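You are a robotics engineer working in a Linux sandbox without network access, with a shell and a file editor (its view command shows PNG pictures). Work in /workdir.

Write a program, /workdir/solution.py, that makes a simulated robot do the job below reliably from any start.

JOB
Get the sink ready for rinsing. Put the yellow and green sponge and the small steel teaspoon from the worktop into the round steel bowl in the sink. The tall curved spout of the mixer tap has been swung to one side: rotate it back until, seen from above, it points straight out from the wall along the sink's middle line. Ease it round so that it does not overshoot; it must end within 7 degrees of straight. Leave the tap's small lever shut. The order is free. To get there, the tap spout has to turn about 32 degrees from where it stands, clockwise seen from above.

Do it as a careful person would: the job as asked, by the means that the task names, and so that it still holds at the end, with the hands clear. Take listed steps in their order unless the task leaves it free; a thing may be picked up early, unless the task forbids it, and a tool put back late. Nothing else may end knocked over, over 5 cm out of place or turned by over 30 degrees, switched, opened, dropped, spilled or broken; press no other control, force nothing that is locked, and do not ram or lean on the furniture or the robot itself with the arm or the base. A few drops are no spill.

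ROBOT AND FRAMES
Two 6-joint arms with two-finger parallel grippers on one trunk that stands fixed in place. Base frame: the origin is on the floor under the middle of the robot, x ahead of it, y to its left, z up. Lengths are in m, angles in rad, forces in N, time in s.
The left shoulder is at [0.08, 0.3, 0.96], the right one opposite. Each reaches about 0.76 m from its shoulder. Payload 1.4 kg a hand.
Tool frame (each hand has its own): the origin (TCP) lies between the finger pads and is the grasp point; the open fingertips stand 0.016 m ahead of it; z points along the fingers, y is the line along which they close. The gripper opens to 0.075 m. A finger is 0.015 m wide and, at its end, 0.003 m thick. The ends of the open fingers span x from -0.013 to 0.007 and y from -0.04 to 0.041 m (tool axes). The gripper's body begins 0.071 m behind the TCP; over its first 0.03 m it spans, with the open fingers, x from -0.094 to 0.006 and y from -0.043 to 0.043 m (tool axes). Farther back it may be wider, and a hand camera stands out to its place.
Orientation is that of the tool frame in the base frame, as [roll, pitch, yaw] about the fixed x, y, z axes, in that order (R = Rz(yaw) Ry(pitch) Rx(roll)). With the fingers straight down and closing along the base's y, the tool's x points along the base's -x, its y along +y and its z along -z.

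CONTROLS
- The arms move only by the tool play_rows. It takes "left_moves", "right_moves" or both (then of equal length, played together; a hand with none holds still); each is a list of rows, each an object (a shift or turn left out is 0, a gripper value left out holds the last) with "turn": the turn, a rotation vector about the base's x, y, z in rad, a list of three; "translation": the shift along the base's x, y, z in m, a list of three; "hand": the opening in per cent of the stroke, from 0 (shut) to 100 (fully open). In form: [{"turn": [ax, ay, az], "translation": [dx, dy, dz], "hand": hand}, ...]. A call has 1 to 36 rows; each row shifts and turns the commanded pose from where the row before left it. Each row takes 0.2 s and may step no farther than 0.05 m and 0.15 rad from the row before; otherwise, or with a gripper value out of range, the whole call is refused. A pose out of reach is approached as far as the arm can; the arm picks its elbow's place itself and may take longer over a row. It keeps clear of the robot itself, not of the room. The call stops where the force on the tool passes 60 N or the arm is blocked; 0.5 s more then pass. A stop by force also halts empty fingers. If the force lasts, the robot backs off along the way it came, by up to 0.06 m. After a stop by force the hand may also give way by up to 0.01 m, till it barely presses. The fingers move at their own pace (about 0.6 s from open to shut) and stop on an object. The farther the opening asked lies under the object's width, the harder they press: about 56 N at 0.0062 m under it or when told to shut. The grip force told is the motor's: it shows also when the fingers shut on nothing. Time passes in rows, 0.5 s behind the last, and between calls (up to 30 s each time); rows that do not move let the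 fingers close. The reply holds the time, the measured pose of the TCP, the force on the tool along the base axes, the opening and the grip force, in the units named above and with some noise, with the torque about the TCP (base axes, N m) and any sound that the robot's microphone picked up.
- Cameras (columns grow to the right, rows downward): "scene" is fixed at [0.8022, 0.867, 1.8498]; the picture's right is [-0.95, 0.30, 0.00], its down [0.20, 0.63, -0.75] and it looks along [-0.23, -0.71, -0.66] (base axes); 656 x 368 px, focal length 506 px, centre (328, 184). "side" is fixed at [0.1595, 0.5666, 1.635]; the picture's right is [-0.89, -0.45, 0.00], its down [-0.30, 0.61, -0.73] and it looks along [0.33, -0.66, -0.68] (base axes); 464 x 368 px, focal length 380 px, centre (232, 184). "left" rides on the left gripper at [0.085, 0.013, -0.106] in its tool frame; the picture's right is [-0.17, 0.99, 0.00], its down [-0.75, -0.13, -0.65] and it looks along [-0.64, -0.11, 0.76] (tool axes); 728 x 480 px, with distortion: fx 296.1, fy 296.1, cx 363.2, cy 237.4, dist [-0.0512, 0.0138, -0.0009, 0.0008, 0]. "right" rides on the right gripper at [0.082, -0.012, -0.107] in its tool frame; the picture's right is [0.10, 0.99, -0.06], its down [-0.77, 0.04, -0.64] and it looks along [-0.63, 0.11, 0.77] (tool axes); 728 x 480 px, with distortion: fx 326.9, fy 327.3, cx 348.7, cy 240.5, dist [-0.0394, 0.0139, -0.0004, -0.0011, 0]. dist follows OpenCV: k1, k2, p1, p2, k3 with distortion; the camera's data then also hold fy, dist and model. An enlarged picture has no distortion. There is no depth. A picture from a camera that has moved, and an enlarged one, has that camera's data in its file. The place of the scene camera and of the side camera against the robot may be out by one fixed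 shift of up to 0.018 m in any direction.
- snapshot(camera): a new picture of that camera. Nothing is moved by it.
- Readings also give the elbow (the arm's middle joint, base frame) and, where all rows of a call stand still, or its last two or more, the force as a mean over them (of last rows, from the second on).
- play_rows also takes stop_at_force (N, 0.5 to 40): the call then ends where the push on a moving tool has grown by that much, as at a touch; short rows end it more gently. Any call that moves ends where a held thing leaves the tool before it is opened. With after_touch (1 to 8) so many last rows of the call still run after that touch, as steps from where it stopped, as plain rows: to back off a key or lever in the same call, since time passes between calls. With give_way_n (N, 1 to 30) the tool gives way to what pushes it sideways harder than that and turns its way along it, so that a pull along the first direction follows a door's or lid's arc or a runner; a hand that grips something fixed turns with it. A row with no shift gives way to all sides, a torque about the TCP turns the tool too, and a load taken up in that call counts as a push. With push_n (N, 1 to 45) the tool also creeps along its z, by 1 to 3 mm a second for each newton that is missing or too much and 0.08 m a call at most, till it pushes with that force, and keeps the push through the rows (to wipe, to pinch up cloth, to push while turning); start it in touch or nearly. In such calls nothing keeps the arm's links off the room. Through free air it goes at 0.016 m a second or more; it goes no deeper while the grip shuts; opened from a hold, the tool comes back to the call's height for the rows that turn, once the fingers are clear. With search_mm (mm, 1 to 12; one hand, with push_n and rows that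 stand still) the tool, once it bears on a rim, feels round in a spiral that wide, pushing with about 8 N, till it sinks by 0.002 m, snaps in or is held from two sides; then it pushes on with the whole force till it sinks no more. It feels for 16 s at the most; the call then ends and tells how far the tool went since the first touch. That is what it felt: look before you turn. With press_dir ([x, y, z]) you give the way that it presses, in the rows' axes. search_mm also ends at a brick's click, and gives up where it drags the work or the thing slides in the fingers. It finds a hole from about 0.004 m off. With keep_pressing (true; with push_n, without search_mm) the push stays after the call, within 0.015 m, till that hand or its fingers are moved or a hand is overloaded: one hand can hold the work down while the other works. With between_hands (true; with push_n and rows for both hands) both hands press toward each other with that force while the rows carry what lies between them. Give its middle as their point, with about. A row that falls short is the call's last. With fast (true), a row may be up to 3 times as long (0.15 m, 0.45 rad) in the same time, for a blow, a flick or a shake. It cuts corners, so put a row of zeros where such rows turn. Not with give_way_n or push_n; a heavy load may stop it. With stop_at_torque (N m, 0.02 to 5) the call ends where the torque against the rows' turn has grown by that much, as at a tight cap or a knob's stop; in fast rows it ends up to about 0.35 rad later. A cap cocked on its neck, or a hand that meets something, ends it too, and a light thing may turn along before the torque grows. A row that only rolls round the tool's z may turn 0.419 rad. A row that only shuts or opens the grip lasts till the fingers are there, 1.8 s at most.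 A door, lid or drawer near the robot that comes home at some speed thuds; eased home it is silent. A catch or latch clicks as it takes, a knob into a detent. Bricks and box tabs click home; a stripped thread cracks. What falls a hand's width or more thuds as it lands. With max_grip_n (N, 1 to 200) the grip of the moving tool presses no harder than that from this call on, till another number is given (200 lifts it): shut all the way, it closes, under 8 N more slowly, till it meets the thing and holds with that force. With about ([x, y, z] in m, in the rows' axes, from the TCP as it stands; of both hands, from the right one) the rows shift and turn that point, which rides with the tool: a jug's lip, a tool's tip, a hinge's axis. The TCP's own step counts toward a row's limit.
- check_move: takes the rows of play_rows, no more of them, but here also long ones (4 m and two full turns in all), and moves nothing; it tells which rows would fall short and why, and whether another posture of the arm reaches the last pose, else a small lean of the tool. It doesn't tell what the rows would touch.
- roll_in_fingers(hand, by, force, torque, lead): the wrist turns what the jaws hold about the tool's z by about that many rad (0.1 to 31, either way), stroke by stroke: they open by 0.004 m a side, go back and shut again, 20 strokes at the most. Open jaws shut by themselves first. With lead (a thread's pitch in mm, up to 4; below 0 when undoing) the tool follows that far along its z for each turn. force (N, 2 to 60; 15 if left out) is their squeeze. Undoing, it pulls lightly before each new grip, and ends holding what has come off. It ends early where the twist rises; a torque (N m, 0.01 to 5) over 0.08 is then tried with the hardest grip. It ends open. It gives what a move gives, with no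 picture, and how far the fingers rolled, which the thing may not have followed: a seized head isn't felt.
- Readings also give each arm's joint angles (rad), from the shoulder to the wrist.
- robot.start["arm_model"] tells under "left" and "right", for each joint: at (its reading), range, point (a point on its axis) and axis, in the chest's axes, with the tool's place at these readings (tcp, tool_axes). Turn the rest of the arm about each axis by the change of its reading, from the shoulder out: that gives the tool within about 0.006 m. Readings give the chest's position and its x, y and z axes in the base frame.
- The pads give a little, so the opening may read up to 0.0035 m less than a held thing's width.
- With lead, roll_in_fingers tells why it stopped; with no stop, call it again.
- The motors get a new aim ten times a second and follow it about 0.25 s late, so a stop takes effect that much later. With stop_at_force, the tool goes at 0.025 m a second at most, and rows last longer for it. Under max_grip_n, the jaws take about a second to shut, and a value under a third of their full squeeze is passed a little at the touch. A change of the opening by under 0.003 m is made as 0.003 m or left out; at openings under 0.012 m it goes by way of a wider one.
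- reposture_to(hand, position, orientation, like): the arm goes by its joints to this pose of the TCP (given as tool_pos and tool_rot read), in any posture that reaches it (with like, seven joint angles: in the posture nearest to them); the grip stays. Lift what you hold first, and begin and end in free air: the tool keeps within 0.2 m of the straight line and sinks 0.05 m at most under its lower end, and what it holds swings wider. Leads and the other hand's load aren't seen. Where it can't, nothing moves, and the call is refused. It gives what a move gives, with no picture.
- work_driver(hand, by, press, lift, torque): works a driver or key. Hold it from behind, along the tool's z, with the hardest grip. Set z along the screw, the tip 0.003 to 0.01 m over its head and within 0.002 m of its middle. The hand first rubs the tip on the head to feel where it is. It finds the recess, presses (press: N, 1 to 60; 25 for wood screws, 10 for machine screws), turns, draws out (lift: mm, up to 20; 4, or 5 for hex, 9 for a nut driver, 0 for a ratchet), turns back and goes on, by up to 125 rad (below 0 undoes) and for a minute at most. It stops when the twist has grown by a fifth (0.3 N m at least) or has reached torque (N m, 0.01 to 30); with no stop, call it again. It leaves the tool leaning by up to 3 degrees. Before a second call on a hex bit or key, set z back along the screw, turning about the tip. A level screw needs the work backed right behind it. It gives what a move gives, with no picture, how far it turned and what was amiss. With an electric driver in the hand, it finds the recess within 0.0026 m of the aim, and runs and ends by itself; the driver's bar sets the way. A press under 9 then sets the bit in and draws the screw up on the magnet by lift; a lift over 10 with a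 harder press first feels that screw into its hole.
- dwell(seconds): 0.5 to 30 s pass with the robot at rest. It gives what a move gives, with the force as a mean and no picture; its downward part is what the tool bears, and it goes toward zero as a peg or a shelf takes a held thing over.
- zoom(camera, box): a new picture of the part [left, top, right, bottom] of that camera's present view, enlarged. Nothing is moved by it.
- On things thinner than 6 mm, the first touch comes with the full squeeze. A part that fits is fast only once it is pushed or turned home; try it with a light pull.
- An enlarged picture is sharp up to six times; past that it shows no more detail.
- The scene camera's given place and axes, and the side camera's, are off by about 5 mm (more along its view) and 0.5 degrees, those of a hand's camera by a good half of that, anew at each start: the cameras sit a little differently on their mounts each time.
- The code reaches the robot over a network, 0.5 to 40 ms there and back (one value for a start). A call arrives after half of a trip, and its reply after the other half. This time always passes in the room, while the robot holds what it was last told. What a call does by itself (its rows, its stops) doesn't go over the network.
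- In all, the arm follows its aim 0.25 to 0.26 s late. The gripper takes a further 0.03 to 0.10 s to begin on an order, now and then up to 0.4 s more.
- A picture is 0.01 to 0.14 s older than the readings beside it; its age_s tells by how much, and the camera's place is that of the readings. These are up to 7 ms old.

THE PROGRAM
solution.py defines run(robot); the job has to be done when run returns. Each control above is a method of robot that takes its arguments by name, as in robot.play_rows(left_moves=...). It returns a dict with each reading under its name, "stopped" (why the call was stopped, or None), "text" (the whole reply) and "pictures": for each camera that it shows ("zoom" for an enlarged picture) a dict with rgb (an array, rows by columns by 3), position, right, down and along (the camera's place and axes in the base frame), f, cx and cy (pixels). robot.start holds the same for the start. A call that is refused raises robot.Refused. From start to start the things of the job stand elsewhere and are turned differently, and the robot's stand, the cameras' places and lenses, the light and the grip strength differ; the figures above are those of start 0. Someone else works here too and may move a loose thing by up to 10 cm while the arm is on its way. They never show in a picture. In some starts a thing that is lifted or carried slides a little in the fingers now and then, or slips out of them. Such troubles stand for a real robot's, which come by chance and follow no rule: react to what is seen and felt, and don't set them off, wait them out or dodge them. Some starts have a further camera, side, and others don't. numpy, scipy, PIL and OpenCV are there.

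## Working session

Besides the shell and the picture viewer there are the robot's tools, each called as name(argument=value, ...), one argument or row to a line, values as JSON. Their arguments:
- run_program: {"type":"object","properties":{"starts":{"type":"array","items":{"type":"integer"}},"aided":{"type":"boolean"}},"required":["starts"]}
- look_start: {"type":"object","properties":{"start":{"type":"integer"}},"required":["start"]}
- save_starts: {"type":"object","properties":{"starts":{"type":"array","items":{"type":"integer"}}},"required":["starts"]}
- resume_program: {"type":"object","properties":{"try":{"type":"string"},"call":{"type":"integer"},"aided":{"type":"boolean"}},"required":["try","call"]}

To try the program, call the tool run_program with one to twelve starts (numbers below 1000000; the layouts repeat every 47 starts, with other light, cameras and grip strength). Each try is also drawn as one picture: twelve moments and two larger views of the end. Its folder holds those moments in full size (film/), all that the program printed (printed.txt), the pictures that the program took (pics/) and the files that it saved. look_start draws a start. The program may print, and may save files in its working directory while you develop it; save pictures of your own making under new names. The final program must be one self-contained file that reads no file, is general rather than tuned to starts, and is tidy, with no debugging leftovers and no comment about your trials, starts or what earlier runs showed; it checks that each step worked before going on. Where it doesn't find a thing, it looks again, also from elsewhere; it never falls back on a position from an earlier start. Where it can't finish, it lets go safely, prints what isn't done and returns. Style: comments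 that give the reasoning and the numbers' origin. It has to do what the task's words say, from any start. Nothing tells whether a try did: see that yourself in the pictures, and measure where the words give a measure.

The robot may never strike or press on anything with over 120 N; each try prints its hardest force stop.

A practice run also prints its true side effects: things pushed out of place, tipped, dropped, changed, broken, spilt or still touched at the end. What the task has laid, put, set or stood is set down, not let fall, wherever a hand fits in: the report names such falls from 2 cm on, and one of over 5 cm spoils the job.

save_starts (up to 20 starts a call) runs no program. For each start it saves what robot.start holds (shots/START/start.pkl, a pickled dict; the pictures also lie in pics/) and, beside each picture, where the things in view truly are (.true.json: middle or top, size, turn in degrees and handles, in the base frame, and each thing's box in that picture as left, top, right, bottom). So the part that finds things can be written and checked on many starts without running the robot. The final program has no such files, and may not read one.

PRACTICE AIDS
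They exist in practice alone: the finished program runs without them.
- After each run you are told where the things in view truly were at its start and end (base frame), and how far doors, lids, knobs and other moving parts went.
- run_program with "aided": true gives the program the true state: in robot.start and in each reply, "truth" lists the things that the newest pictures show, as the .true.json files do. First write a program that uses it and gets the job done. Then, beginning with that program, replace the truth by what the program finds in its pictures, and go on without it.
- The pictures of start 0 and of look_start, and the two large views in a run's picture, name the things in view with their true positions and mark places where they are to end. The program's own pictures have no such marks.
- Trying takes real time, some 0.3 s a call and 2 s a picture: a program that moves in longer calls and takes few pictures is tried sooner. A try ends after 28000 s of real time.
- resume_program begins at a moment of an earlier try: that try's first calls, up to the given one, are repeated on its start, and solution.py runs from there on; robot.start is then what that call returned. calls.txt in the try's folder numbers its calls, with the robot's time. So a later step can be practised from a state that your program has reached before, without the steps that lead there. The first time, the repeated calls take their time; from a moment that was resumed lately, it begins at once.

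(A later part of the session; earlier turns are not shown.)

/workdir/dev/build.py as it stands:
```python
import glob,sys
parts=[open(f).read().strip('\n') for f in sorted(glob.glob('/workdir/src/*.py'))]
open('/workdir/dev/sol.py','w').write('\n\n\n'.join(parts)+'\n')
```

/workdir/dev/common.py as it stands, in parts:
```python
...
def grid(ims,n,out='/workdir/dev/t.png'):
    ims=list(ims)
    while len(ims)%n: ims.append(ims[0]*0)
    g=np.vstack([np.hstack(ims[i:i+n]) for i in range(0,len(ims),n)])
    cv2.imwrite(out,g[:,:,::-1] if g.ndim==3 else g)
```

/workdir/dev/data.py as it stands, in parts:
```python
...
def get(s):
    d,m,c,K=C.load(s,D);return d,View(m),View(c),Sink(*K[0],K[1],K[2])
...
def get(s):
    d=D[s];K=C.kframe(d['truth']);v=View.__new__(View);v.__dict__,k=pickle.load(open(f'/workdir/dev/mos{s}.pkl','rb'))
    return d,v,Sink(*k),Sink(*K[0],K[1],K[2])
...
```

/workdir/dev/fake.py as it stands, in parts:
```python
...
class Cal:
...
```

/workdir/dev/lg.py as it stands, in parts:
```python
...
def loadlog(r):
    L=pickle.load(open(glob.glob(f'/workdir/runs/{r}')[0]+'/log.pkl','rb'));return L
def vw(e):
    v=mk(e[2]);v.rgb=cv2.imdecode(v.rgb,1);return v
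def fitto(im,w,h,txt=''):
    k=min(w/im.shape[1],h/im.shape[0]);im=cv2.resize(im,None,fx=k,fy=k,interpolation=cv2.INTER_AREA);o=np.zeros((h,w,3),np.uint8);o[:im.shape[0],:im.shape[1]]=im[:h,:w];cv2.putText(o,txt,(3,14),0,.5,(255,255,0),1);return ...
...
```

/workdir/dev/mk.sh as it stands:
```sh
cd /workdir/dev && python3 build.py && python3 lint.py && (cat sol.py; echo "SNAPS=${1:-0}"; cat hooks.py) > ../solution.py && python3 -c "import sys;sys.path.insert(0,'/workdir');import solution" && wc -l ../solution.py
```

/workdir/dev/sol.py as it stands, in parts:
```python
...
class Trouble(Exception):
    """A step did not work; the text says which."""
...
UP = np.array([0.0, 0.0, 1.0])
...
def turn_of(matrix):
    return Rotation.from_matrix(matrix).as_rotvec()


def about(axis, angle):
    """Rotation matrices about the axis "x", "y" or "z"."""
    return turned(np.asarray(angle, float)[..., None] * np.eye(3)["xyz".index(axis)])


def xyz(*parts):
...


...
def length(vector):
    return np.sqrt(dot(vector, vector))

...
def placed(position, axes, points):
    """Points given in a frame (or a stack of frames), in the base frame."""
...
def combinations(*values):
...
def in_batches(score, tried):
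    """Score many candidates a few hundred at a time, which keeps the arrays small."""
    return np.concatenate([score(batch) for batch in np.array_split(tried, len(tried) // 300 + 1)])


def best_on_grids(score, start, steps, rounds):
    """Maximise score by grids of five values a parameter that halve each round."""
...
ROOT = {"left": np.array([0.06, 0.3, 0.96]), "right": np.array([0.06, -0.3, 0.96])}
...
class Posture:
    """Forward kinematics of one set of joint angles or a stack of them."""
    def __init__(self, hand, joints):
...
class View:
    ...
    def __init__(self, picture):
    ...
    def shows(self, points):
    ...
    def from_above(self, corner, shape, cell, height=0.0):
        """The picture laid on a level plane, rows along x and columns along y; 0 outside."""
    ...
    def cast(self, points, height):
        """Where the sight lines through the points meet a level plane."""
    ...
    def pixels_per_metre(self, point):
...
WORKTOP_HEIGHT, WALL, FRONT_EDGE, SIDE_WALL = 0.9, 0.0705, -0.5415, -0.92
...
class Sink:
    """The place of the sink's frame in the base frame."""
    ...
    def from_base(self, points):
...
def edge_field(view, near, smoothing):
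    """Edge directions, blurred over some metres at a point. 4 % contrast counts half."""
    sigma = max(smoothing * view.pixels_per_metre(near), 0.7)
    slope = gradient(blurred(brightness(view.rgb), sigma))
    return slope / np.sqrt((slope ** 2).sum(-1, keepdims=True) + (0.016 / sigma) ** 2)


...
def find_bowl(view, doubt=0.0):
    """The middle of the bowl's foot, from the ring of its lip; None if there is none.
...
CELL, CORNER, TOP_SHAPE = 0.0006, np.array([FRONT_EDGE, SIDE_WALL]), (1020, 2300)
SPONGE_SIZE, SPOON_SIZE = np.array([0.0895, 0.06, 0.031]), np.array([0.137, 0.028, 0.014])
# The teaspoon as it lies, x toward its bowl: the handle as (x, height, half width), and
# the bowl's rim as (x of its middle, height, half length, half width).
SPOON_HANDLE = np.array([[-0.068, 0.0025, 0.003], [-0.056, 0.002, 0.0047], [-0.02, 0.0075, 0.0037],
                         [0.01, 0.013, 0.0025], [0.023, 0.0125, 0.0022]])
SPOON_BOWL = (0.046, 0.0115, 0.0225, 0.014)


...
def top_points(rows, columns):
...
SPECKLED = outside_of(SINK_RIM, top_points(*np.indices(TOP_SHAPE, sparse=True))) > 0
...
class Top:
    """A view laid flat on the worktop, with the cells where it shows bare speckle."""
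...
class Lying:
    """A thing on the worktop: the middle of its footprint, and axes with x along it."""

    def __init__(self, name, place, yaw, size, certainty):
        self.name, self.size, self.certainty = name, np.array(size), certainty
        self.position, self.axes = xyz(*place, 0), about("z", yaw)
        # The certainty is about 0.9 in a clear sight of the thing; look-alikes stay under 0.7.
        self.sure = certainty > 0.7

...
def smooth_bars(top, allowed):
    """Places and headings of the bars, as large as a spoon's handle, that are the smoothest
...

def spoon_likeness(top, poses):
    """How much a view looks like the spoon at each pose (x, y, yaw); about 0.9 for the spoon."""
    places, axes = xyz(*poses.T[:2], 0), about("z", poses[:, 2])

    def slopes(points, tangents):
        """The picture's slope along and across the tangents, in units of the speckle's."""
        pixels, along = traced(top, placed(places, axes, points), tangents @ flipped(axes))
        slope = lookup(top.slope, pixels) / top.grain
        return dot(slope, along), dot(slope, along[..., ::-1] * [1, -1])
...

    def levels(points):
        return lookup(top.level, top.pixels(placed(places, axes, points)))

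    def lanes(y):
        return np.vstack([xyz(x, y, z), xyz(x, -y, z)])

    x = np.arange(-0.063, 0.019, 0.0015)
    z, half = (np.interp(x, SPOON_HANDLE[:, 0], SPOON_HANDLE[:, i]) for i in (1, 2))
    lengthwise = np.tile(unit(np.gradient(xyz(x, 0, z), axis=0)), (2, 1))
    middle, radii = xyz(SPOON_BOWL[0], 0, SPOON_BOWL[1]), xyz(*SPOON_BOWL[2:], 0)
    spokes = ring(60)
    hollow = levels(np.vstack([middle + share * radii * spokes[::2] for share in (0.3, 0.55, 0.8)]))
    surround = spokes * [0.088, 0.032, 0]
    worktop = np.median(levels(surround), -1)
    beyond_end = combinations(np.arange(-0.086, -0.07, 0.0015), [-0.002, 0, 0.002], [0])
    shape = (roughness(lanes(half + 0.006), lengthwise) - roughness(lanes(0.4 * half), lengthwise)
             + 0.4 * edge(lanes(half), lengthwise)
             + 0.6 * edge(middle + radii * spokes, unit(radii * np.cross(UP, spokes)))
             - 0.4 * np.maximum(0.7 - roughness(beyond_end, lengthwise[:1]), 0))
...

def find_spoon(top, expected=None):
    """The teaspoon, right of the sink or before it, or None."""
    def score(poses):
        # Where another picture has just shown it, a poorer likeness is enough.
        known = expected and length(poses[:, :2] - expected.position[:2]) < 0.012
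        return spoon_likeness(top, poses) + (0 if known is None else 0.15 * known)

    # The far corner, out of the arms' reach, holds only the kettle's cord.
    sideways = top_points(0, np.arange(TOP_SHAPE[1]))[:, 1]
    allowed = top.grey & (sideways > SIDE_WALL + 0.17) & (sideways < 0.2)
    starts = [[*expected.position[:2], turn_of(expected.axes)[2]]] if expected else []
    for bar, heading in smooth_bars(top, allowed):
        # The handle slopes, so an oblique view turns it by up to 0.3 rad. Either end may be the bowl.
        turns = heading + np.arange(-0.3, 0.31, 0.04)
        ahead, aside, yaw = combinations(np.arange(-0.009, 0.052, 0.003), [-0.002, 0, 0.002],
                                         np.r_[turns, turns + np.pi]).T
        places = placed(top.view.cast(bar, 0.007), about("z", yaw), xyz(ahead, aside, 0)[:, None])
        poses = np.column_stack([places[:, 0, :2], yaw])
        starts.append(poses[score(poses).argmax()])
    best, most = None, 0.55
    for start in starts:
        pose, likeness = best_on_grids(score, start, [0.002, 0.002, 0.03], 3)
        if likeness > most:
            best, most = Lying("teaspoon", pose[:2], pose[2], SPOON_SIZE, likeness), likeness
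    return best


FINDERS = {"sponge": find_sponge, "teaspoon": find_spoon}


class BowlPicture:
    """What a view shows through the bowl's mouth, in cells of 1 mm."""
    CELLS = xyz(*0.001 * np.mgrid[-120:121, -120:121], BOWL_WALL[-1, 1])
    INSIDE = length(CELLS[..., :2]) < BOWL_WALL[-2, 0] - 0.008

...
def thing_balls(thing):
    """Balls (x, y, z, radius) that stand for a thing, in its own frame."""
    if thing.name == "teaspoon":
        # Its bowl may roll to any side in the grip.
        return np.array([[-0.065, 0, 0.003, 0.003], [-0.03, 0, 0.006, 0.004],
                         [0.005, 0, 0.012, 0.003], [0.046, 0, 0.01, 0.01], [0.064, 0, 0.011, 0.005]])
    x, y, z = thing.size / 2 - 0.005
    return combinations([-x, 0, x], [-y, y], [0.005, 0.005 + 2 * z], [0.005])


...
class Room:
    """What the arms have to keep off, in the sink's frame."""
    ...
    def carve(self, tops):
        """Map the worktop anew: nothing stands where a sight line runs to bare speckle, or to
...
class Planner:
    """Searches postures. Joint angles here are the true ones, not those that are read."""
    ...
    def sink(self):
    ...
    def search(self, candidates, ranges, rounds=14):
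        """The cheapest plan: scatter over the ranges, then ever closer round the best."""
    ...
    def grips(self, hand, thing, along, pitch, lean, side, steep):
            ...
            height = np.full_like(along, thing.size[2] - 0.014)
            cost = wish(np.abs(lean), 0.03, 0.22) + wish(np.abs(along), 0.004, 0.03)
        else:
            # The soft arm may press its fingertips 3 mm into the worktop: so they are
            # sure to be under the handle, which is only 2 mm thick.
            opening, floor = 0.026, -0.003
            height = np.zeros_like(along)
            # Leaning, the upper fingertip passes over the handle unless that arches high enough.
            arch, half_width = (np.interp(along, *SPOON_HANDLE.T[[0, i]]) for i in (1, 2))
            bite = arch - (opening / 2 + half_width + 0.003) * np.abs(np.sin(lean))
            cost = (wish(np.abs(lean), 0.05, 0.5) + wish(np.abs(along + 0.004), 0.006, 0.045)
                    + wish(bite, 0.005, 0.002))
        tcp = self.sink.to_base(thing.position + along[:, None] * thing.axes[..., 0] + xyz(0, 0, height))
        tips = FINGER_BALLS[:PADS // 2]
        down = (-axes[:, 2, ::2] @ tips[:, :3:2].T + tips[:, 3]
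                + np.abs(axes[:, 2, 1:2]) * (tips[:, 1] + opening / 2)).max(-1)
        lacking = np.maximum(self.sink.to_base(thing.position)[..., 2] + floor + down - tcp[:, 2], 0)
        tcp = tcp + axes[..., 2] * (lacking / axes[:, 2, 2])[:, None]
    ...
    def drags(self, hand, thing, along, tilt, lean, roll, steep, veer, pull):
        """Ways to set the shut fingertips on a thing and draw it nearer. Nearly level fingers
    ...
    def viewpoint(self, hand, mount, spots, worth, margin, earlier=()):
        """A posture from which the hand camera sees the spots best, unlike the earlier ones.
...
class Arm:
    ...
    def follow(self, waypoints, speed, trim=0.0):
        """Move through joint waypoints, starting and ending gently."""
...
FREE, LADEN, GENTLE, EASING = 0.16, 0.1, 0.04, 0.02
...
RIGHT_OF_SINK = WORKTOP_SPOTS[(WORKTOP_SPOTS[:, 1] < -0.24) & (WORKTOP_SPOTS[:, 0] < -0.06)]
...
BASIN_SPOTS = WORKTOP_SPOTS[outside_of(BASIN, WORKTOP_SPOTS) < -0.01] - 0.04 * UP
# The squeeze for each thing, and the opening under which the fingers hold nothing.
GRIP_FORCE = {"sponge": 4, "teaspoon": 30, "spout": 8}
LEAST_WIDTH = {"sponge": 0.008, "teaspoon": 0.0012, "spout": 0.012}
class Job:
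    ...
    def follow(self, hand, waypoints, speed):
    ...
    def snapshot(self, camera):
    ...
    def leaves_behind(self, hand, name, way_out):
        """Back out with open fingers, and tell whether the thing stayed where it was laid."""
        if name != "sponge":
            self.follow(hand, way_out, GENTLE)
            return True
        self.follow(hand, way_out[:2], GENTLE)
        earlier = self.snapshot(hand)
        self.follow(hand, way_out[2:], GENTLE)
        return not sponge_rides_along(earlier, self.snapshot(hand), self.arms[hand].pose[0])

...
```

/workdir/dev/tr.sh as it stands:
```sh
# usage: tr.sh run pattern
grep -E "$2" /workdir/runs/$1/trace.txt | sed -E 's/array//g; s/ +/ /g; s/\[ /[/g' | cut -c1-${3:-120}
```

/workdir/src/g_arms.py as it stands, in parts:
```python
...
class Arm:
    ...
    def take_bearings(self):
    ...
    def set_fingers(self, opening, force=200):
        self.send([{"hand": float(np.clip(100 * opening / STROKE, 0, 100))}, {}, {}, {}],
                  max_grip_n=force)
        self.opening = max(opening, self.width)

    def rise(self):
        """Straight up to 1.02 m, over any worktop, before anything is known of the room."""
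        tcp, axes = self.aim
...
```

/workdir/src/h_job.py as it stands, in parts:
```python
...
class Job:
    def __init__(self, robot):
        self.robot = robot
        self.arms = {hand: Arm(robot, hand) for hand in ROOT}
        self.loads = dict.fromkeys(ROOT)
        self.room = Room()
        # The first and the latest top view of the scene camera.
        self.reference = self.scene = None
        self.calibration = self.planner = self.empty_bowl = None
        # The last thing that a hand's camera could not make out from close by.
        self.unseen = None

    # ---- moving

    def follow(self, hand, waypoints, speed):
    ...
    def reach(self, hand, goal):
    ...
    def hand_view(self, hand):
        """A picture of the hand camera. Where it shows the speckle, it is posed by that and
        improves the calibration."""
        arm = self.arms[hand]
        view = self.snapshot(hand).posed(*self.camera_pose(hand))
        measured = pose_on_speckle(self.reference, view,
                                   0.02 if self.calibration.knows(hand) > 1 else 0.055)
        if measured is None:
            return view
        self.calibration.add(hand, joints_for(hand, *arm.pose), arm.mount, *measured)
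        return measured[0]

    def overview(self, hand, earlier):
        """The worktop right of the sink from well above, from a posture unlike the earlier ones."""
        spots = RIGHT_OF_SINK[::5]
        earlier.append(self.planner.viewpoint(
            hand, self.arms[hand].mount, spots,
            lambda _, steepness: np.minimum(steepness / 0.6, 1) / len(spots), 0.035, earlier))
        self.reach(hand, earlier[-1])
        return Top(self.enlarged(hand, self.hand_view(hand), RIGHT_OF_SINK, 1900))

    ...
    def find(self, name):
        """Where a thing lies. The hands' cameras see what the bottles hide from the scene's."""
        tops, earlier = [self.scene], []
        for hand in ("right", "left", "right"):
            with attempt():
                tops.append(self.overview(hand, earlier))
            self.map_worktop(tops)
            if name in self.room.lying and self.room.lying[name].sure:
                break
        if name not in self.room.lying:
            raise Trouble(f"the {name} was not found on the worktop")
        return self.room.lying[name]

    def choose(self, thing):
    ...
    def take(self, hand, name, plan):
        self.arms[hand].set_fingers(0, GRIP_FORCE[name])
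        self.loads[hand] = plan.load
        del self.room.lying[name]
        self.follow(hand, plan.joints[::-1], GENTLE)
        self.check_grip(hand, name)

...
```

resume_program(
  try="025_start2",
  call=76,
  aided=true,
)

```text
start 2: the program ran to its end; ended at 177 s after 13 calls; force stops 0; side effects: none; picture: runs/029_start2/film.png
truly, at the start (base frame, m): sponge middle [0.483, -0.146, 0.907]; steel mixing bowl middle [0.658, 0.182, 0.786], turned 179.0 degrees; teaspoon middle [0.645, -0.214, 0.898], turned 38.0 degrees; tap spout middle [0.842, 0.194, 1.156], turned to 32.0 degrees (shut 0.0, open 60.0); dish brush middle [0.563, -0.517, 0.91], turned -106.0 degrees; top drawer middle [0.668, -0.407, 0.763], slid to 0.0 (shut 0.0, open 0.463)
truly, at the end (base frame, m): sponge middle [0.646, 0.191, 0.75]; steel mixing bowl middle [0.658, 0.182, 0.786], turned 179.0 degrees; teaspoon middle [0.645, -0.214, 0.898], turned 38.0 degrees; tap spout middle [0.842, 0.194, 1.156], turned to 32.0 degrees (shut 0.0, open 60.0); tap lever middle [0.908, 0.182, 0.961], turned to 0.0 degrees (shut 0.0, open 40.0); plug middle [0.884, 0.414, 0.906], turned -81.0 degrees; spray bottle middle [0.76, -0.117, 1.022], turned -111.0 degrees; washing-up liquid middle [0.869, -0.077, 0.962], turned -51.0 degrees; dish brush middle [0.563, -0.517, 0.91], turned -106.0 degrees; spray bottle trigger middle [0.773, -0.083, 1.11], turned to -0.0 degrees (shut 0.0, open 20.0)
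truly, parts that move: tap spout turns from 0 (shut) to 60 (open) degrees: 32 at the start, 32 to 32 on the way, 32 at the end; top drawer slides from 0 (shut) to 463 (open) mm: 0 at the start, 0 to 0 on the way, 0 at the end; tap lever turns from 0 (shut) to 40 (open) degrees: 0 at the start, 0 to 0 on the way, 0 at the end; right sink cupboard door turns from 0 (shut) to 94 (open) degrees: 0 at the start, 0 to 0 on the way, 0 at the end; left sink cupboard door turns from 0 (shut) to 94 (open) degrees: 0 at the start, 0 to 0 on the way, 0 at the end; spray bottle trigger turns from 0 (shut) to 20 (open) degrees: -0 at the start, -0 to -0 on the way, -0 at the end
eased [0. 0. 0.] [ 0.  0. -0.] 0.0585 2.1
down [ 14.  -9. -35.] [ 14.  -9. -35.] 0.0585 1.9
opened [ 13.  -8. -42.] [ 16.  -8. -33.] 0.0745 0.1
up [ 13.  -9. -42.] [  1.  -5. -27.] 0.0745 0.0
up [ 13.  -9. -42.] [-6. -1. -5.] 0.0745 0.1
up [ 13.  -9. -42.] [-11.   5.  19.] 0.0745 0.2
```

```bash
cd /workdir; bash dev/mk.sh >/dev/null; awk '$1>=247 && $1<=281' runs/025_start71/trace.txt | sed -E 's/ +/ /g' | grep -v "speckle\|cal " | cut -c1-260; cd dev; cat lg.py; cat > t_x.py <<'E'
from lg import *
L=loadlog('025_start71');V=L['views'];T=Sink(*L['T'])
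ims=[]
for e in V:
    if 205<e[1]<345 and e[0] in('scene+','right+','left+') or (240<e[1]<260):
        v=vw(e);p=T.from_base(np.array(e[3]['teaspoon']['centre']))
        ims.append(fitto(v.from_above(p[:2]-.1,(400,400),.0005,.007),330,330,'%s %.0f'%e[:2]))
print(e[3]['teaspoon'])
C.grid(ims,4)
E
python t_x.py
```

```text
 247 find teaspoon (array([-307.9, -412.6]), -90) err [1.2 0.4] [0.95, 0.94, 0.93]
 254 steer right [0. 0. 0.] miss [-1.6 0.5 -0.3] 0.6 F [3.5 1.6 2.2] w 50.0
 257 steer right [ 1.6 -0.5 0.3] miss [ 1. 1.8 -0.2] 0.4 F [3.4 1.1 2.8] w 50.0
 257 find teaspoon (array([-307.9, -410.7]), -90) err [1.2 2.3] [0.81, 0.8, 0.8]
 264 fingers right 26 200 miss [ 1.3 1.9 -2.2] 0.4 F [5.2 2.5 2.1] w 25.9 0.0
 266 steer right [ 1.6 -0.5 0.3] miss [ 1.4 2.9 -3. ] 0.6 F [4.5 3.1 2. ] w 25.9
 268 steer right [ 0.3 -3.4 3.3] miss [-0.2 -1.1 -2.5] 0.5 F [6. 3.5 1.5] w 25.9
 270 steer right [ 0.5 -2.3 5.7] miss [-0.2 -1. 2.7] 0.7 F [4.7 2.3 1.1] w 25.9
 271 steer right [ 0.7 -1.4 3.1] miss [-0.7 -0.1 3.7] 0.5 F [-2.8 -0.1 -0.8] w 25.9
 273 !! ["right joints allow a turn about the tool's z of: [3.491, -0.698]", 'stopped in row 2 (right hand): the held thing left the tool; the commanded pose is now the measured one']
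 273 STOP at [-304.9 -393.4 24.8]
 273 fingers right 0 30 miss [ 3.2 -0. 10.2] 1.5 F [-1.2 -0.7 -0.3] w 0.0 5.8
 278 follow right 0.04 miss [ 1.2 -0.3 8.8] 1.6 F [-6.7 -2.8 -2.3] w 0.0
 278 TROUBLE the teaspoon is not in the right hand
 280 fingers right 26 200 miss [ 1.5 -1.2 9. ] 1.6 F [ 0. -0.2 -0.6] w 25.9 0.0
from data import *
import glob
def loadlog(r):
    L=pickle.load(open(glob.glob(f'/workdir/runs/{r}')[0]+'/log.pkl','rb'));return L
def vw(e):
    v=mk(e[2]);v.rgb=cv2.imdecode(v.rgb,1);return v
def fitto(im,w,h,txt=''):
    k=min(w/im.shape[1],h/im.shape[0]);im=cv2.resize(im,None,fx=k,fy=k,interpolation=cv2.INTER_AREA);o=np.zeros((h,w,3),np.uint8);o[:im.shape[0],:im.shape[1]]=im[:h,:w];cv2.putText(o,txt,(3,14),0,.5,(255,255,0),1);return o
if __name__=='__main__':
    L=loadlog(sys.argv[1]);n=int(sys.argv[2]);sel=[int(x) for x in sys.argv[3:]] or range(len(L['views']));w=1900//n
    C.grid([fitto(vw(L['views'][i]).rgb,w,w*2//3,'%d %s %.0f'%(i,*L['views'][i][:2])) for i in sel],n)
{'name': 'teaspoon', 'centre': [0.584, -0.297, 0.944], 'size': [0.144, 0.03, 0.015], 'yaw': -111.0, 'tilt': 176, 'foot_top_z': [0.932, 0.955], 'handles': [[0.591, -0.278, 0.945]]}
```

View /workdir/dev/t.png

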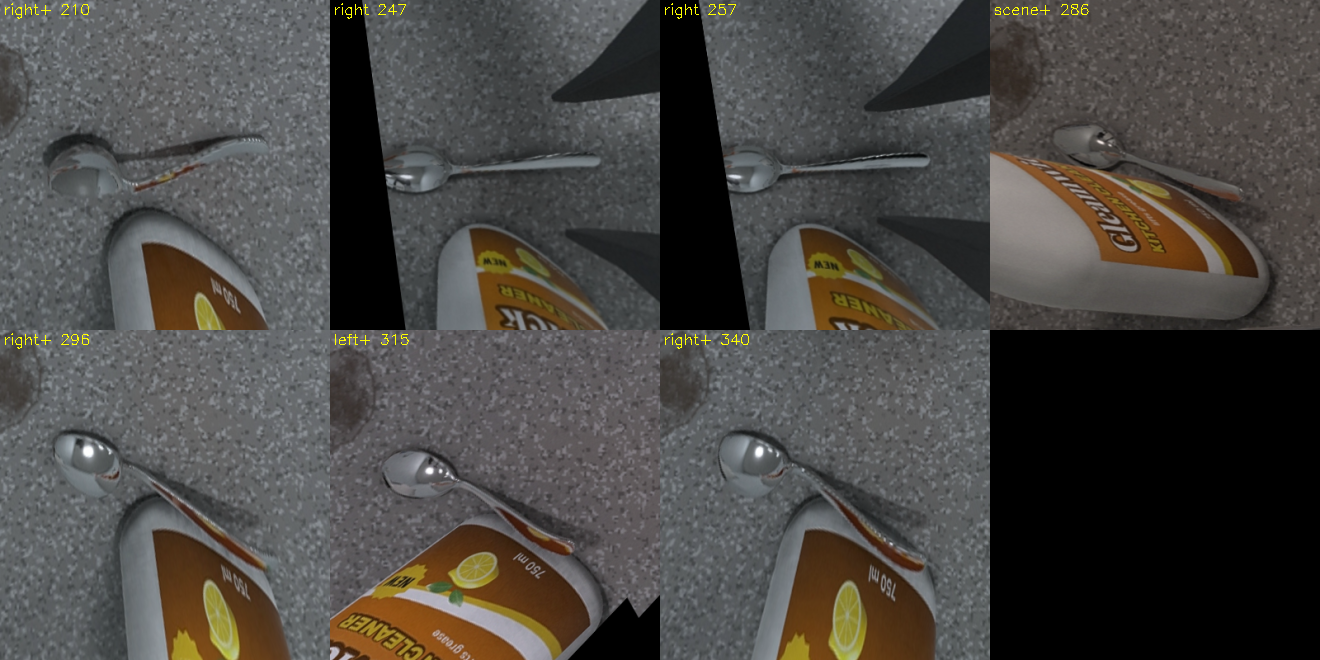

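```bash
cd /workdir; bash dev/tr.sh 025_start69 "find teasp|choose teasp|TROUBLE" 150 | sed -n 3,14p; cd dev; cat fake.py | head -40; cat > t_x.py <<'E'
from lg import *
L=loadlog('025_start69');V=L['views'];T=Sink(*L['T'])
ims=[]
for e in V:
    if 195<e[1]<262 and e[0] in('scene+','right+','left+','left','right'):
        v=vw(e);ims.append(fitto(v.rgb,520,330,'%s %.0f'%e[:2]))
C.grid(ims,3)
E
python t_x.py
```

```text
 104 find teaspoon (([-203.7, -499.3]), 14) err [0.9 -0.4] [0.8, 0.79, 0.67]
 201 find teaspoon None [0.46, 0.4, 0.38]
 201 find teaspoon (([-201.4, -499. ]), 13) err [3.2 -0.1] [0.9, 0.89, 0.84]
 201 choose teaspoon right drag 0.3 along -48 pitch 44 lean -18
 238 find teaspoon (([-111.2, -501.8]), 10) err [-1.4 0.8] [0.77, 0.76, 0.62]
 238 TROUBLE no hand can safely get at the teaspoon
 272 find teaspoon None [0.7, 0.29, 0.26]
 282 find teaspoon None [0.29, 0.26, 0.23]
 282 find teaspoon (([-108.2, -502.1]), 12) err [1.5 0.4] [1.0, 1.0, 0.96]
 282 TROUBLE no hand can safely get at the teaspoon
 317 find teaspoon None [0.7, 0.29, 0.28]
 326 find teaspoon None [0.29, 0.28, 0.24]
from data import *
from summ import truth
class Cal:
    def __init__(s,k): s.sink=k;s.errors={h:np.zeros(12) for h in ROOT}
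def setheights(room,H):
    import sol
    g=ndimage.grey_opening;ndimage.grey_opening=lambda *a:H
    room.carve([]);ndimage.grey_opening=g
def setup(s):
    t=truth(s);K=C.kframe(t);T=Sink(*K[0],K[1],K[2]);tr=truthk(dict(truth=t),T)
    room=Room();c=room.cells
    setheights(room,np.where((length(c-[-.147,-.655,0])<.09)|(length(c-[-.03,-.33,0])<.035)|(length((c-[-.15,-.4,0])*[1.8,1,1])<.05),room.TALL,0.))
    b=T.from_base(np.array(t['steel mixing bowl']['centre']));room.bowl=xyz(*b[:2],BASIN_FLOOR);room.spout=np.radians(32)
    things=[Lying('sponge',tr['sponge'][0][:2],tr['sponge'][1],SPONGE_SIZE,1),Lying('teaspoon',tr['spoon'][0][:2],tr['spoon'][1],[.137,.028,.014],1)]
    return Planner(room,Cal(T)),things
```

View /workdir/dev/t.png

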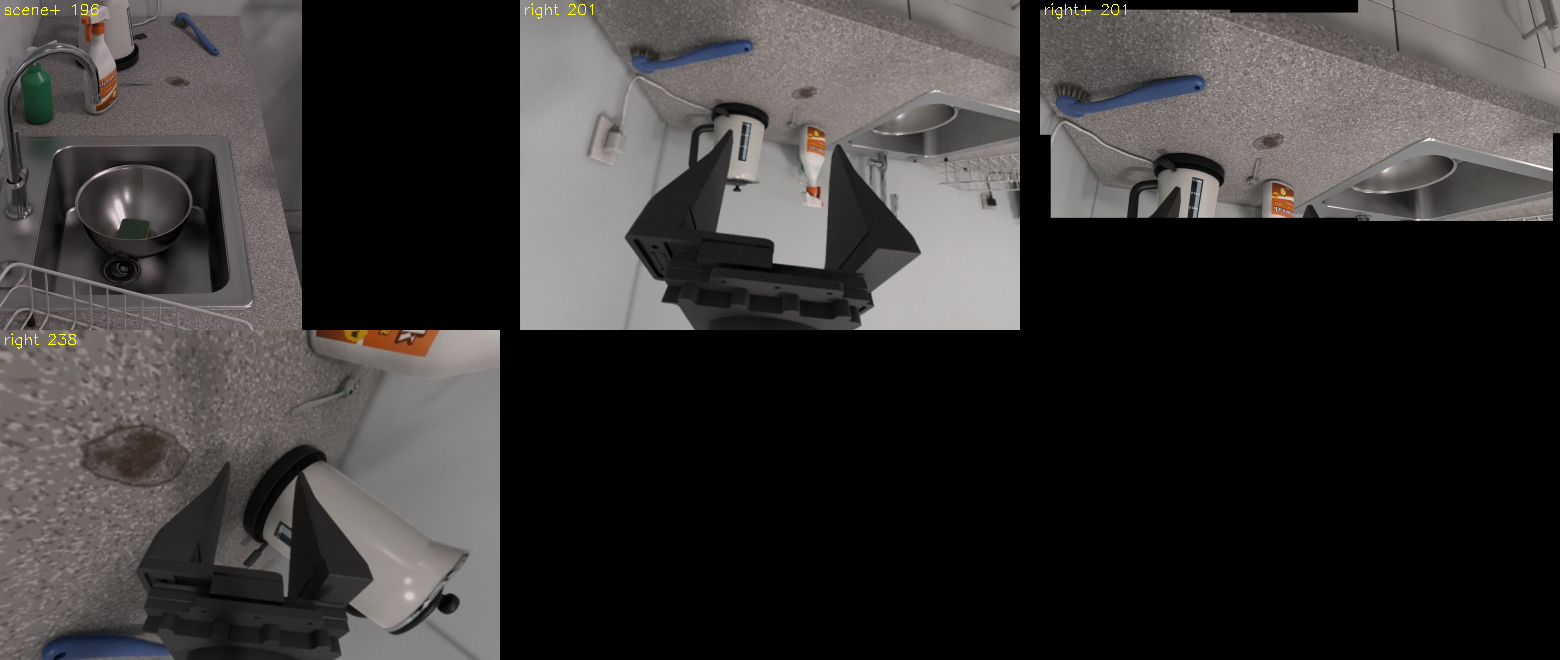

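```bash
cd /workdir/dev; cat > t_69.py <<'E'
from fake import *
from lg import loadlog,vw
import sol
np.set_printoptions(precision=3,suppress=True,linewidth=170)
def load(run,t0,t1):
    L=loadlog(run);V=L['views']
    tops=[Top(vw(e)) for e in V if t0<e[1]<t1 and e[0] in('scene+','right+','left+')]
    room=Room();room.bowl=find_bowl(vw(V[0]));room.spout=np.radians(32);room.carve(tops)
    c=Cal(Sink(*L['sink']));c.errors=L['errors']
    return Planner(room,c),tops
def explain(f):
    w=sol.wish;out=[]
    def g(v,a,b):
        r=w(v,a,b)
        if np.max(r)>.5: out.append('(%g,%g):%.3f->%.1f'%(a,b,np.ravel(v)[np.argmax(r)],np.max(r)))
        return r
    sol.wish=g;f();sol.wish=w;return ' '.join(out)
if __name__=='__main__':
    P,tops=load('025_start69',265,290)
    th=find_spoon(tops[-1]);P.room.lying={'teaspoon':th};print(th.position,P.sink.scale)
    for h in ROOT:
      for lo in (-.048,-.06):
        p=P.search(lambda *n:P.drags(h,th,*n),[(lo,.048),(.2,1.3),(-.9,.9),(-2,2),(.4,1),(-1.2,1.2),(.04,.12)],rounds=24)
        print(h,'%.1f'%p.cost,p.numbers,explain(lambda:P.drags(h,th,*p.numbers[:,None])))
E
python t_69.py
```

```text
[-0.108 -0.502  0.   ] 1.0144952774571927
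left 86.0 [-0.048  0.992 -0.37   2.     0.497  0.572  0.12 ] (0.12,0.04):-0.767->303.4 (0.55,0.2):-0.776->84.7 (0.014,0.005):0.005->1.0
left 79.5 [-0.06   0.978 -0.366  2.     0.644  0.466  0.112] (0.12,0.04):-0.691->275.2 (0.55,0.2):-0.701->78.2 (0.014,0.005):0.005->1.0
right 80.9 [-0.048  0.993 -0.367  2.     0.621 -0.164  0.1  ] (0.12,0.04):-0.714->283.7 (0.55,0.2):-0.717->79.6 (0.014,0.005):0.005->1.0
right 70.3 [-0.06   0.979  0.363 -2.     0.724  0.165  0.1  ] (0.12,0.04):-0.590->237.2 (0.55,0.2):-0.593->69.0 (0.014,0.005):0.005->1.0
```

```bash
cd /workdir/dev; cat > t_flip.py <<'E'
from lg import *
import sol
from scipy.optimize import minimize
L=loadlog('025_start71');V=L['views'];T=Sink(*L['T'])
E=[e for e in V if 280<e[1]<420 and e[0] in('scene+','right+','left+')][:7]
tops=[Top(vw(e)) for e in E]
p=T.from_base(np.array(E[0][3]['teaspoon']['centre']));h=T.from_base(np.array(E[0][3]['teaspoon']['handles'][0]));print(p,h)
e0=[e for e in V if e[1]<220][-1][3]['teaspoon'];print(e0,T.from_base(np.array(e0['centre'])),T.from_base(np.array(e0['handles'][0])))
yaw=np.arctan2(*(p-h)[1::-1])
H0,B0=sol.SPOON_HANDLE.copy(),sol.SPOON_BOWL
for a in (.013,.015,.017,.019):
  row=[]
  for b in (0,-.035,-.07,-.1):
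    H=H0.copy();H[:,1]=a-H0[:,1]+b*H0[:,0];sol.SPOON_HANDLE=H;sol.SPOON_BOWL=(B0[0],a-B0[1]+b*B0[0]+.002,*B0[2:])
    s=[best_on_grids(lambda q:spoon_likeness(t,q),[*p[:2],yaw],[.003,.003,.04],4)[1] for t in tops]
    row.append('%.2f'%np.mean(s))
    if (a,b)==(.017,-.07):print(np.round(s,2))
  print(a,row)
E
python t_flip.py
```

```text
[-0.3 -0.4  0. ] [-0.3 -0.4  0. ]
{'name': 'teaspoon', 'centre': [0.557, -0.288, 0.943], 'size': [0.144, 0.03, 0.015], 'yaw': -92.0, 'tilt': 0, 'foot_top_z': [0.935, 0.95], 'handles': [[0.558, -0.268, 0.942]]} [-0.3 -0.4  0. ] [-0.3 -0.4  0. ]
0.013 ['0.71', '0.75', '0.76', '0.76']
0.015 ['0.70', '0.74', '0.77', '0.80']
[0.8 0.7 0.8 0.7 0.8 0.7 0.8]
0.017 ['0.71', '0.75', '0.76', '0.80']
0.019 ['0.66', '0.73', '0.76', '0.79']
```

```bash
cd /workdir/dev; cat > t_flip2.py <<'E'
exec(open('t_flip.py').read().split('for a in')[0].replace('print(','(lambda *a:0)('))
np.set_printoptions(precision=2,suppress=True)
def sc(): return np.array([best_on_grids(lambda q:spoon_likeness(t,q),[*p[:2],yaw],[.003,.003,.04],4)[1] for t in tops])
print([e[0] for e in E]);print('upright',sc())
for a,b in((.016,-.07),(.016,-.1),(.016,-.13),(.016,-.16)):
    H=H0.copy();H[:,1]=a-H0[:,1]+b*H0[:,0];sol.SPOON_HANDLE=H
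    for zb in (.001,.004,.007):
        sol.SPOON_BOWL=(B0[0],zb,*B0[2:]);s=sc();print(a,b,zb,s,'%.3f'%s.mean())
for t in tops:
    for allowed in (t.grey,SPECKLED):
        B=list(smooth_bars(t,allowed));d=[length((t.view.cast(b,.007)-h)[:2]) for b,_ in B]
        print(len(B),int(np.argmin(d)),'%.0f'%(min(d)*1e3),end=' | ')
    print()
E
python t_flip2.py
```

```text
['scene+', 'right+', 'left+', 'right+', 'scene+', 'right+', 'left+']
upright [ 0.7   0.13  0.38 -0.02  0.66  0.14  0.13]
0.016 -0.07 0.001 [0.85 0.7  0.84 0.7  0.81 0.76 0.86] 0.789
0.016 -0.07 0.004 [0.83 0.72 0.74 0.71 0.8  0.79 0.8 ] 0.771
0.016 -0.07 0.007 [0.82 0.75 0.65 0.59 0.8  0.76 0.65] 0.717
0.016 -0.1 0.001 [0.85 0.76 0.84 0.75 0.82 0.82 0.85] 0.811
0.016 -0.1 0.004 [0.84 0.72 0.67 0.77 0.83 0.75 0.74] 0.760
0.016 -0.1 0.007 [0.85 0.72 0.61 0.62 0.82 0.76 0.63] 0.715
0.016 -0.13 0.001 [0.81 0.79 0.74 0.76 0.78 0.77 0.8 ] 0.779
0.016 -0.13 0.004 [0.85 0.69 0.81 0.74 0.83 0.79 0.71] 0.775
0.016 -0.13 0.007 [0.85 0.68 0.6  0.59 0.83 0.75 0.55] 0.693
0.016 -0.16 0.001 [0.76 0.75 0.75 0.84 0.8  0.73 0.76] 0.770
0.016 -0.16 0.004 [0.83 0.67 0.83 0.69 0.82 0.68 0.66] 0.740
0.016 -0.16 0.007 [0.88 0.65 0.61 0.57 0.87 0.64 0.49] 0.675
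12 8 45 | 12 10 45 | 
12 7 25 | 12 7 25 | 
12 5 47 | 12 8 47 | 
12 4 55 | 12 4 55 | 
12 4 45 | 12 6 45 | 
12 5 56 | 12 5 56 | 
12 3 56 | 12 4 56 | 
```

```bash
cd /workdir; nproc; cp dev/sol.py dev/sol_old.py; python - <<'E'
def sub(f, a, b):
    s=open('src/'+f).read(); assert s.count(a)==1,(f,a,s.count(a)); open('src/'+f,'w').write(s.replace(a,b))
sub('c_worktop.py','''# The teaspoon as it lies, x toward its bowl: the handle as (x, height, half width), and
# the bowl's rim as (x of its middle, height, half length, half width).
SPOON_HANDLE = np.array([[-0.068, 0.0025, 0.003], [-0.056, 0.002, 0.0047], [-0.02, 0.0075, 0.0037],
                         [0.01, 0.013, 0.0025], [0.023, 0.0125, 0.0022]])
SPOON_BOWL = (0.046, 0.0115, 0.0225, 0.014)
''','''# The teaspoon, measured in top views, with x toward its bowl. Five places along the handle and
# the middle of the bowl's rim are given as x, half width, and height face up and face down.
SPOON = np.array([[-0.068, 0.003, 0.0025, 0.02], [-0.056, 0.0047, 0.002, 0.0195],
                  [-0.02, 0.0037, 0.0075, 0.0105], [0.01, 0.0025, 0.013, 0.002],
                  [0.023, 0.0022, 0.0125, 0.001], [0.046, 0.014, 0.0115, 0.001]])


def spoon_section(x, face_down):
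    """The teaspoon's half width, and its height over the worktop, at places along it."""
    return [np.interp(x, SPOON[:, 0], SPOON[:, column]) for column in (1, 3 if face_down else 2)]
''')
sub('c_worktop.py','''    def __init__(self, name, place, yaw, size, certainty):
        self.name, self.size, self.certainty = name, np.array(size), certainty
        self.position, self.axes = xyz(*place, 0), about("z", yaw)
''','''    def __init__(self, name, place, yaw, size, certainty, face_down=False):
        self.name, self.size, self.certainty = name, np.array(size), certainty
        self.position, self.axes, self.face_down = xyz(*place, 0), about("z", yaw), face_down
''')
sub('c_worktop.py','def spoon_likeness(top, poses):','def spoon_likeness(top, poses, face_down):')
sub('c_worktop.py','''    z, half = (np.interp(x, SPOON_HANDLE[:, 0], SPOON_HANDLE[:, i]) for i in (1, 2))
''','''    half, z = spoon_section(x, face_down)
''')
sub('c_worktop.py','''    middle, radii = xyz(SPOON_BOWL[0], 0, SPOON_BOWL[1]), xyz(*SPOON_BOWL[2:], 0)
''','''    rim_width, rim_height = spoon_section(SPOON[-1, 0], face_down)
    middle = xyz(SPOON[-1, 0], 0, rim_height)
    radii = xyz(SPOON_SIZE[0] / 2 - middle[0], rim_width, 0)
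''')
s=open('src/c_worktop.py').read()
i=s.index('def find_spoon'); j=s.index('FINDERS =')
s=s[:i]+'''def find_spoon(top, expected=None):
    """The teaspoon, right of the sink or before it, or None."""
    # The far corner, out of the arms' reach, holds only the kettle's cord.
    sideways = top_points(0, np.arange(TOP_SHAPE[1]))[:, 1]
    allowed = top.grey & (sideways > SIDE_WALL + 0.17) & (sideways < 0.2)
    guesses = [np.array([[*expected.position[:2], turn_of(expected.axes)[2]]])] if expected else []
    for bar, heading in smooth_bars(top, allowed):
        # The handle slopes, so an oblique view turns it by up to 0.3 rad. The bowl may be at
        # either end.
        turns = heading + np.arange(-0.3, 0.31, 0.04)
        ahead, aside, yaw = combinations(np.arange(-0.009, 0.052, 0.003), [-0.002, 0, 0.002],
                                         np.r_[turns, turns + np.pi]).T
        places = placed(top.view.cast(bar, 0.007), about("z", yaw), xyz(ahead, aside, 0)[:, None])
        guesses.append(np.column_stack([places[:, 0, :2], yaw]))

    def score(poses):
        # Where another picture has just shown it, a poorer likeness is enough.
        known = expected and length(poses[:, :2] - expected.position[:2]) < 0.012
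        return spoon_likeness(top, poses, face_down) + (0 if known is None else 0.15 * known)

    best, most = None, 0.55
    was_face_down = expected is not None and expected.face_down
    # From above, both faces look alike: it counts as turned over only on clear evidence.
    for face_down, handicap in ((was_face_down, 0.0), (not was_face_down, 0.1)):
        for poses in guesses:
            start = poses[score(poses).argmax()]
            pose, likeness = best_on_grids(score, start, [0.002, 0.002, 0.03], 3)
            if likeness - handicap > most:
                most = likeness - handicap
                best = Lying("teaspoon", pose[:2], pose[2], SPOON_SIZE, most, face_down)
    return best


'''+s[j:]
open('src/c_worktop.py','w').write(s)
sub('e_room.py','''        return np.array([[-0.065, 0, 0.003, 0.003], [-0.03, 0, 0.006, 0.004],
                         [0.005, 0, 0.012, 0.003], [0.046, 0, 0.01, 0.01], [0.064, 0, 0.011, 0.005]])
''','''        x, radii = [-0.065, -0.03, 0.005, 0.046, 0.064], [0.003, 0.004, 0.003, 0.011, 0.005]
        return xyz(x, 0, np.maximum(spoon_section(x, thing.face_down)[1], radii), radii)
''')
sub('f_planner.py','''            arch, half_width = (np.interp(along, *SPOON_HANDLE.T[[0, i]]) for i in (1, 2))
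''','''            half_width, arch = spoon_section(along, thing.face_down)
''')
sub('b_sink.py','sigma = max(smoothing * view.pixels_per_metre(near), 0.7)','sigma = max(float(smoothing * view.pixels_per_metre(near)), 0.7)')
sub('a_geometry.py','len(tried) // 300 + 1','len(tried) // 220 + 1')
sub('h_job.py','''# The squeeze for each thing, and the opening under which the fingers hold nothing.
GRIP_FORCE = {"sponge": 4,''','''# The squeeze for each thing, and the opening under which the fingers hold nothing. The sponge
# weighs a tenth of a newton; squeezed harder, it tends to stay on a fingertip.
GRIP_FORCE = {"sponge": 2,''')
sub('h_job.py','''        self.follow(hand, way_out[:2], GENTLE)
        earlier = self.snapshot(hand)
        self.follow(hand, way_out[2:], GENTLE)
''','''        # The pictures are taken 5 cm apart, as high as may be, for the bowl's wall blocks the view.
        tcps = Posture(hand, way_out).tcp
        lower = length(tcps - tcps[-1]) > 0.05
        self.follow(hand, way_out[lower], GENTLE)
        earlier = self.snapshot(hand)
        self.follow(hand, way_out[~lower], GENTLE)
''')
E
bash dev/mk.sh; cd dev; cat > t_find.py <<'E'
from lg import *
import sol_old
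# every logged view: old and new spoon finder against the truth
for r in sys.argv[1:]:
    try:L=loadlog(r)
    except Exception: continue
    T=Sink(*L['T'])
    for e in L['views']:
        if e[0] not in('ref','scene+','right+','left+','left','right') or (e[0] in('left','right') and e[1]<85):continue
        v=vw(e);t=e[3]['teaspoon'];p=T.from_base(np.array(t['centre']))
        if not v.shows(RIGHT_OF_SINK).mean()>.2:continue
        top=Top(v);o=[]
        for f in(sol_old.find_spoon,find_spoon):
            s=f(top);o+=['- - -' if s is None else '%.2f %.0f %d'%(s.certainty,length((s.position-p)[:2])*1e3,getattr(s,'face_down',0))]
        print(r,e[0],int(e[1]),int(p[2]>-.02),int(t.get('tilt',0)>90),*o,flush=True)
E
cat par.sh
```

```text
2
undefined set() set() unused set() long [811, 812, 1108, 1109, 1159, 1205, 1218, 1246, 1274, 1278, 1674, 1689]
1992 ../solution.py
export OMP_NUM_THREADS=1 OPENBLAS_NUM_THREADS=1; python3 $1 0 > a0.txt 2>&1 & (sleep 2; python3 $1 1 > a1.txt 2>&1); wait; if grep -q Traceback a0.txt; then tail -n 8 a0.txt; else cat a0.txt a1.txt | sort -n -s -k1,1; fi
```

```bash
cd /workdir/dev; export OMP_NUM_THREADS=1 OPENBLAS_NUM_THREADS=1; python t_find.py $(cd ../runs; ls -d 025_* 015_*) > f0.txt 2>&1 & python t_find.py $(cd ../runs; ls -d 024_* 016_*) > f1.txt 2>&1; wait; wc -l f0.txt f1.txt
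```

```text
Still running in the background as job /tmp/bash_jobs.1000/f83232949e02 (pid 23262).
```

```bash
cd /workdir; cat > dev/sub.py <<'E'
def sub(f, a, b):
    f='/workdir/src/'+f
    s=open(f).read(); assert s.count(a)==1,(f,a,s.count(a)); open(f,'w').write(s.replace(a,b))
E
cd dev; python - <<'E'
from sub import sub
sub('h_job.py','''        self.arms[hand].set_fingers(0, GRIP_FORCE[name])
        self.loads[hand] = plan.load
''','''        arm = self.arms[hand]
        if name == "teaspoon":
            # Aiming 7 mm deeper overcomes the joints' friction, so the fingertips stay on the
            # worktop as they close, instead of riding up on the handle and flicking it away.
            arm.follow([arm.course], GENTLE, arm.trim - np.r_[0.007 * UP, 0, 0, 0])
        arm.set_fingers(0, GRIP_FORCE[name])
        self.loads[hand] = plan.load
''')
sub('g_arms.py','''        self.opening = max(opening, self.width)
''','''        self.opening = max(opening, self.width)
        if self.reply["stopped"]:
            self.take_bearings()
''')
sub('h_job.py','''    def overview(self, hand, earlier):
        """The worktop right of the sink from well above, from a posture unlike the earlier ones."""
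        spots = RIGHT_OF_SINK[::5]
        earlier.append(self.planner.viewpoint(
            hand, self.arms[hand].mount, spots,
            lambda _, steepness: np.minimum(steepness / 0.6, 1) / len(spots), 0.035, earlier))
        self.reach(hand, earlier[-1])
''','''    def overview(self, hand):
        """The worktop right of the sink from well above, from a new posture."""
        spots = RIGHT_OF_SINK[::5]
        self.lookouts.append(self.planner.viewpoint(
            hand, self.arms[hand].mount, spots,
            lambda _, steepness: np.minimum(steepness / 0.6, 1) / len(spots), 0.035, self.lookouts))
        self.reach(hand, self.lookouts[-1])
''')
sub('h_job.py','tops, earlier = [self.scene], []','tops = [self.scene]')
sub('h_job.py','self.overview(hand, earlier)','self.overview(hand)')
sub('h_job.py','''            raise Trouble(f"the {name} was not found on the worktop")
''','''            raise Trouble(f"the {name} was not found on the worktop")
        self.lookouts = []
''')
sub('h_job.py','''        self.unseen = None
''','''        self.unseen = None
        # The postures from which the present search has already looked.
        self.lookouts = []
''')
E
cd ../runs; grep -h -B2 -A1 "fingers .* 0 30" 01[56]*/trace.txt 02[45]*/trace.txt | grep -A1 "steer" | grep -B1 "0 30" | sed -E 's/.*miss//; s/ +/ /g; s/\[ /[/g' | grep -v '^--' | paste - - | awk '{print $3,$7,"|",$12,$16,$18}' | tr -d '[]' | paste - - - -
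```

```text
3.1 4. | -2. -0.8 1.8	2.2 -1.7 | -0.3 -3.1 -0.2	5.6 8.4 | -2.3 -0.3 2.3	4. 0.2 | 3.3 F -0.2
4.5 0.5 | -0.3 -3.8 0.3	6.2 0.9 | 1.1 F -0.6	3.8 2.3 | -0.9 F -1.7	4.9 2.6 | 0.8 -1.7 -0.2
1.9 6.7 | -1.3 -3.7 -0.1	2.3 -2.3 | -0.1 1.6 2.5	2. -6.7 | -0.2 F 4.5	3.7 -0.4 | 0.6 -0.9 1.
4. -6. | 2.2 F 3.8	2.7 -0.5 | 1.3 F -0.8	3.9 5.9 | -0.7 -1. 0.9	3.8 1.1 | -0.6 -7.8 0.1
3.9 3.8 | 3.3 F 0.	3.9 4.2 | -1.8 -1.7 -0.3	3.9 -1.8 | -1.1 -5.7 0.	4.3 1.7 | -1.9 -6.5 -0.3
4.1 1.6 | -1. -5. 0.6	4.3 5.3 | 3.1 F 3.5	4.1 0.7 | -1.2 F -0.7	2.6 7.2 | -2.1 -3.3 -0.8
9.5 -0.8 | 0.6 -2.7 -0.1	1.9 7.5 | -1.4 -2. 0.1	1.8 -0.1 | -1.1 F -0.5	1.8 -0.6 | -0. -3.2 -0.2
5.3 -1.3 | -1.5 -3.3 1.1	4.4 1.9 | -2. -0.5 1.6	0.7 0.5 | 0.7 -2.2 1.9	3.3 3.2 | -3.2 0.4 1.9
2.6 3.7 | -0.9 -0.9 1.1	3.8 -0.6 | -0.4 0.1 2.7	4.1 6.8 | -7.7 3. 3.3	3.3 2.1 | -0.9 -0.5 1.3
2. 0.7 | 1. F 0.8	2.3 0.8 | -1.2 -2.2 1.7	2.6 1.6 | 2. -2.7 2.4	2.4 2.6 | 1.5 -2.6 0.7
1.4 -0.4 | -0.1 -7.5 0.4	3. -5.8 | 3.2 F -1.3	4.5 -2.3 | 0.3 0.6 2.2	3.4 0.3 | -4. -0.8 2.
4.7 -0.7 | 0. -3.8 -0.5	4.3 6.4 | -1.4 2.4 1.7	2.6 -0.1 | -1.1 1. 2.3	2. 1.1 | 1.9 0.7 -0.9
4.4 1.7 | 0.3 -5.5 0.2	4. -0.4 | 0.6 F -1.	4.3 0.7 | -0.4 -2.6 -0.2	6. -5.3 | 1.4 F 0.1
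6.6 -2.9 | 0.2 -0.9 -0.1	1.4 -1.4 | 2.3 -4.7 0.5	6.5 -1.7 | -1.1 1.4 1.	1.8 -1.2 | 1.9 -3.3 1.6
4.1 2. | 2.9 F 1.9	2.8 0.2 | -1.3 -2. 0.5	2. 0.5 | 3.1 1.2 -2.9	5.4 2.3 | -0.2 2.9 1.1
2.4 0.2 | -4.1 1.5 0.9			
```

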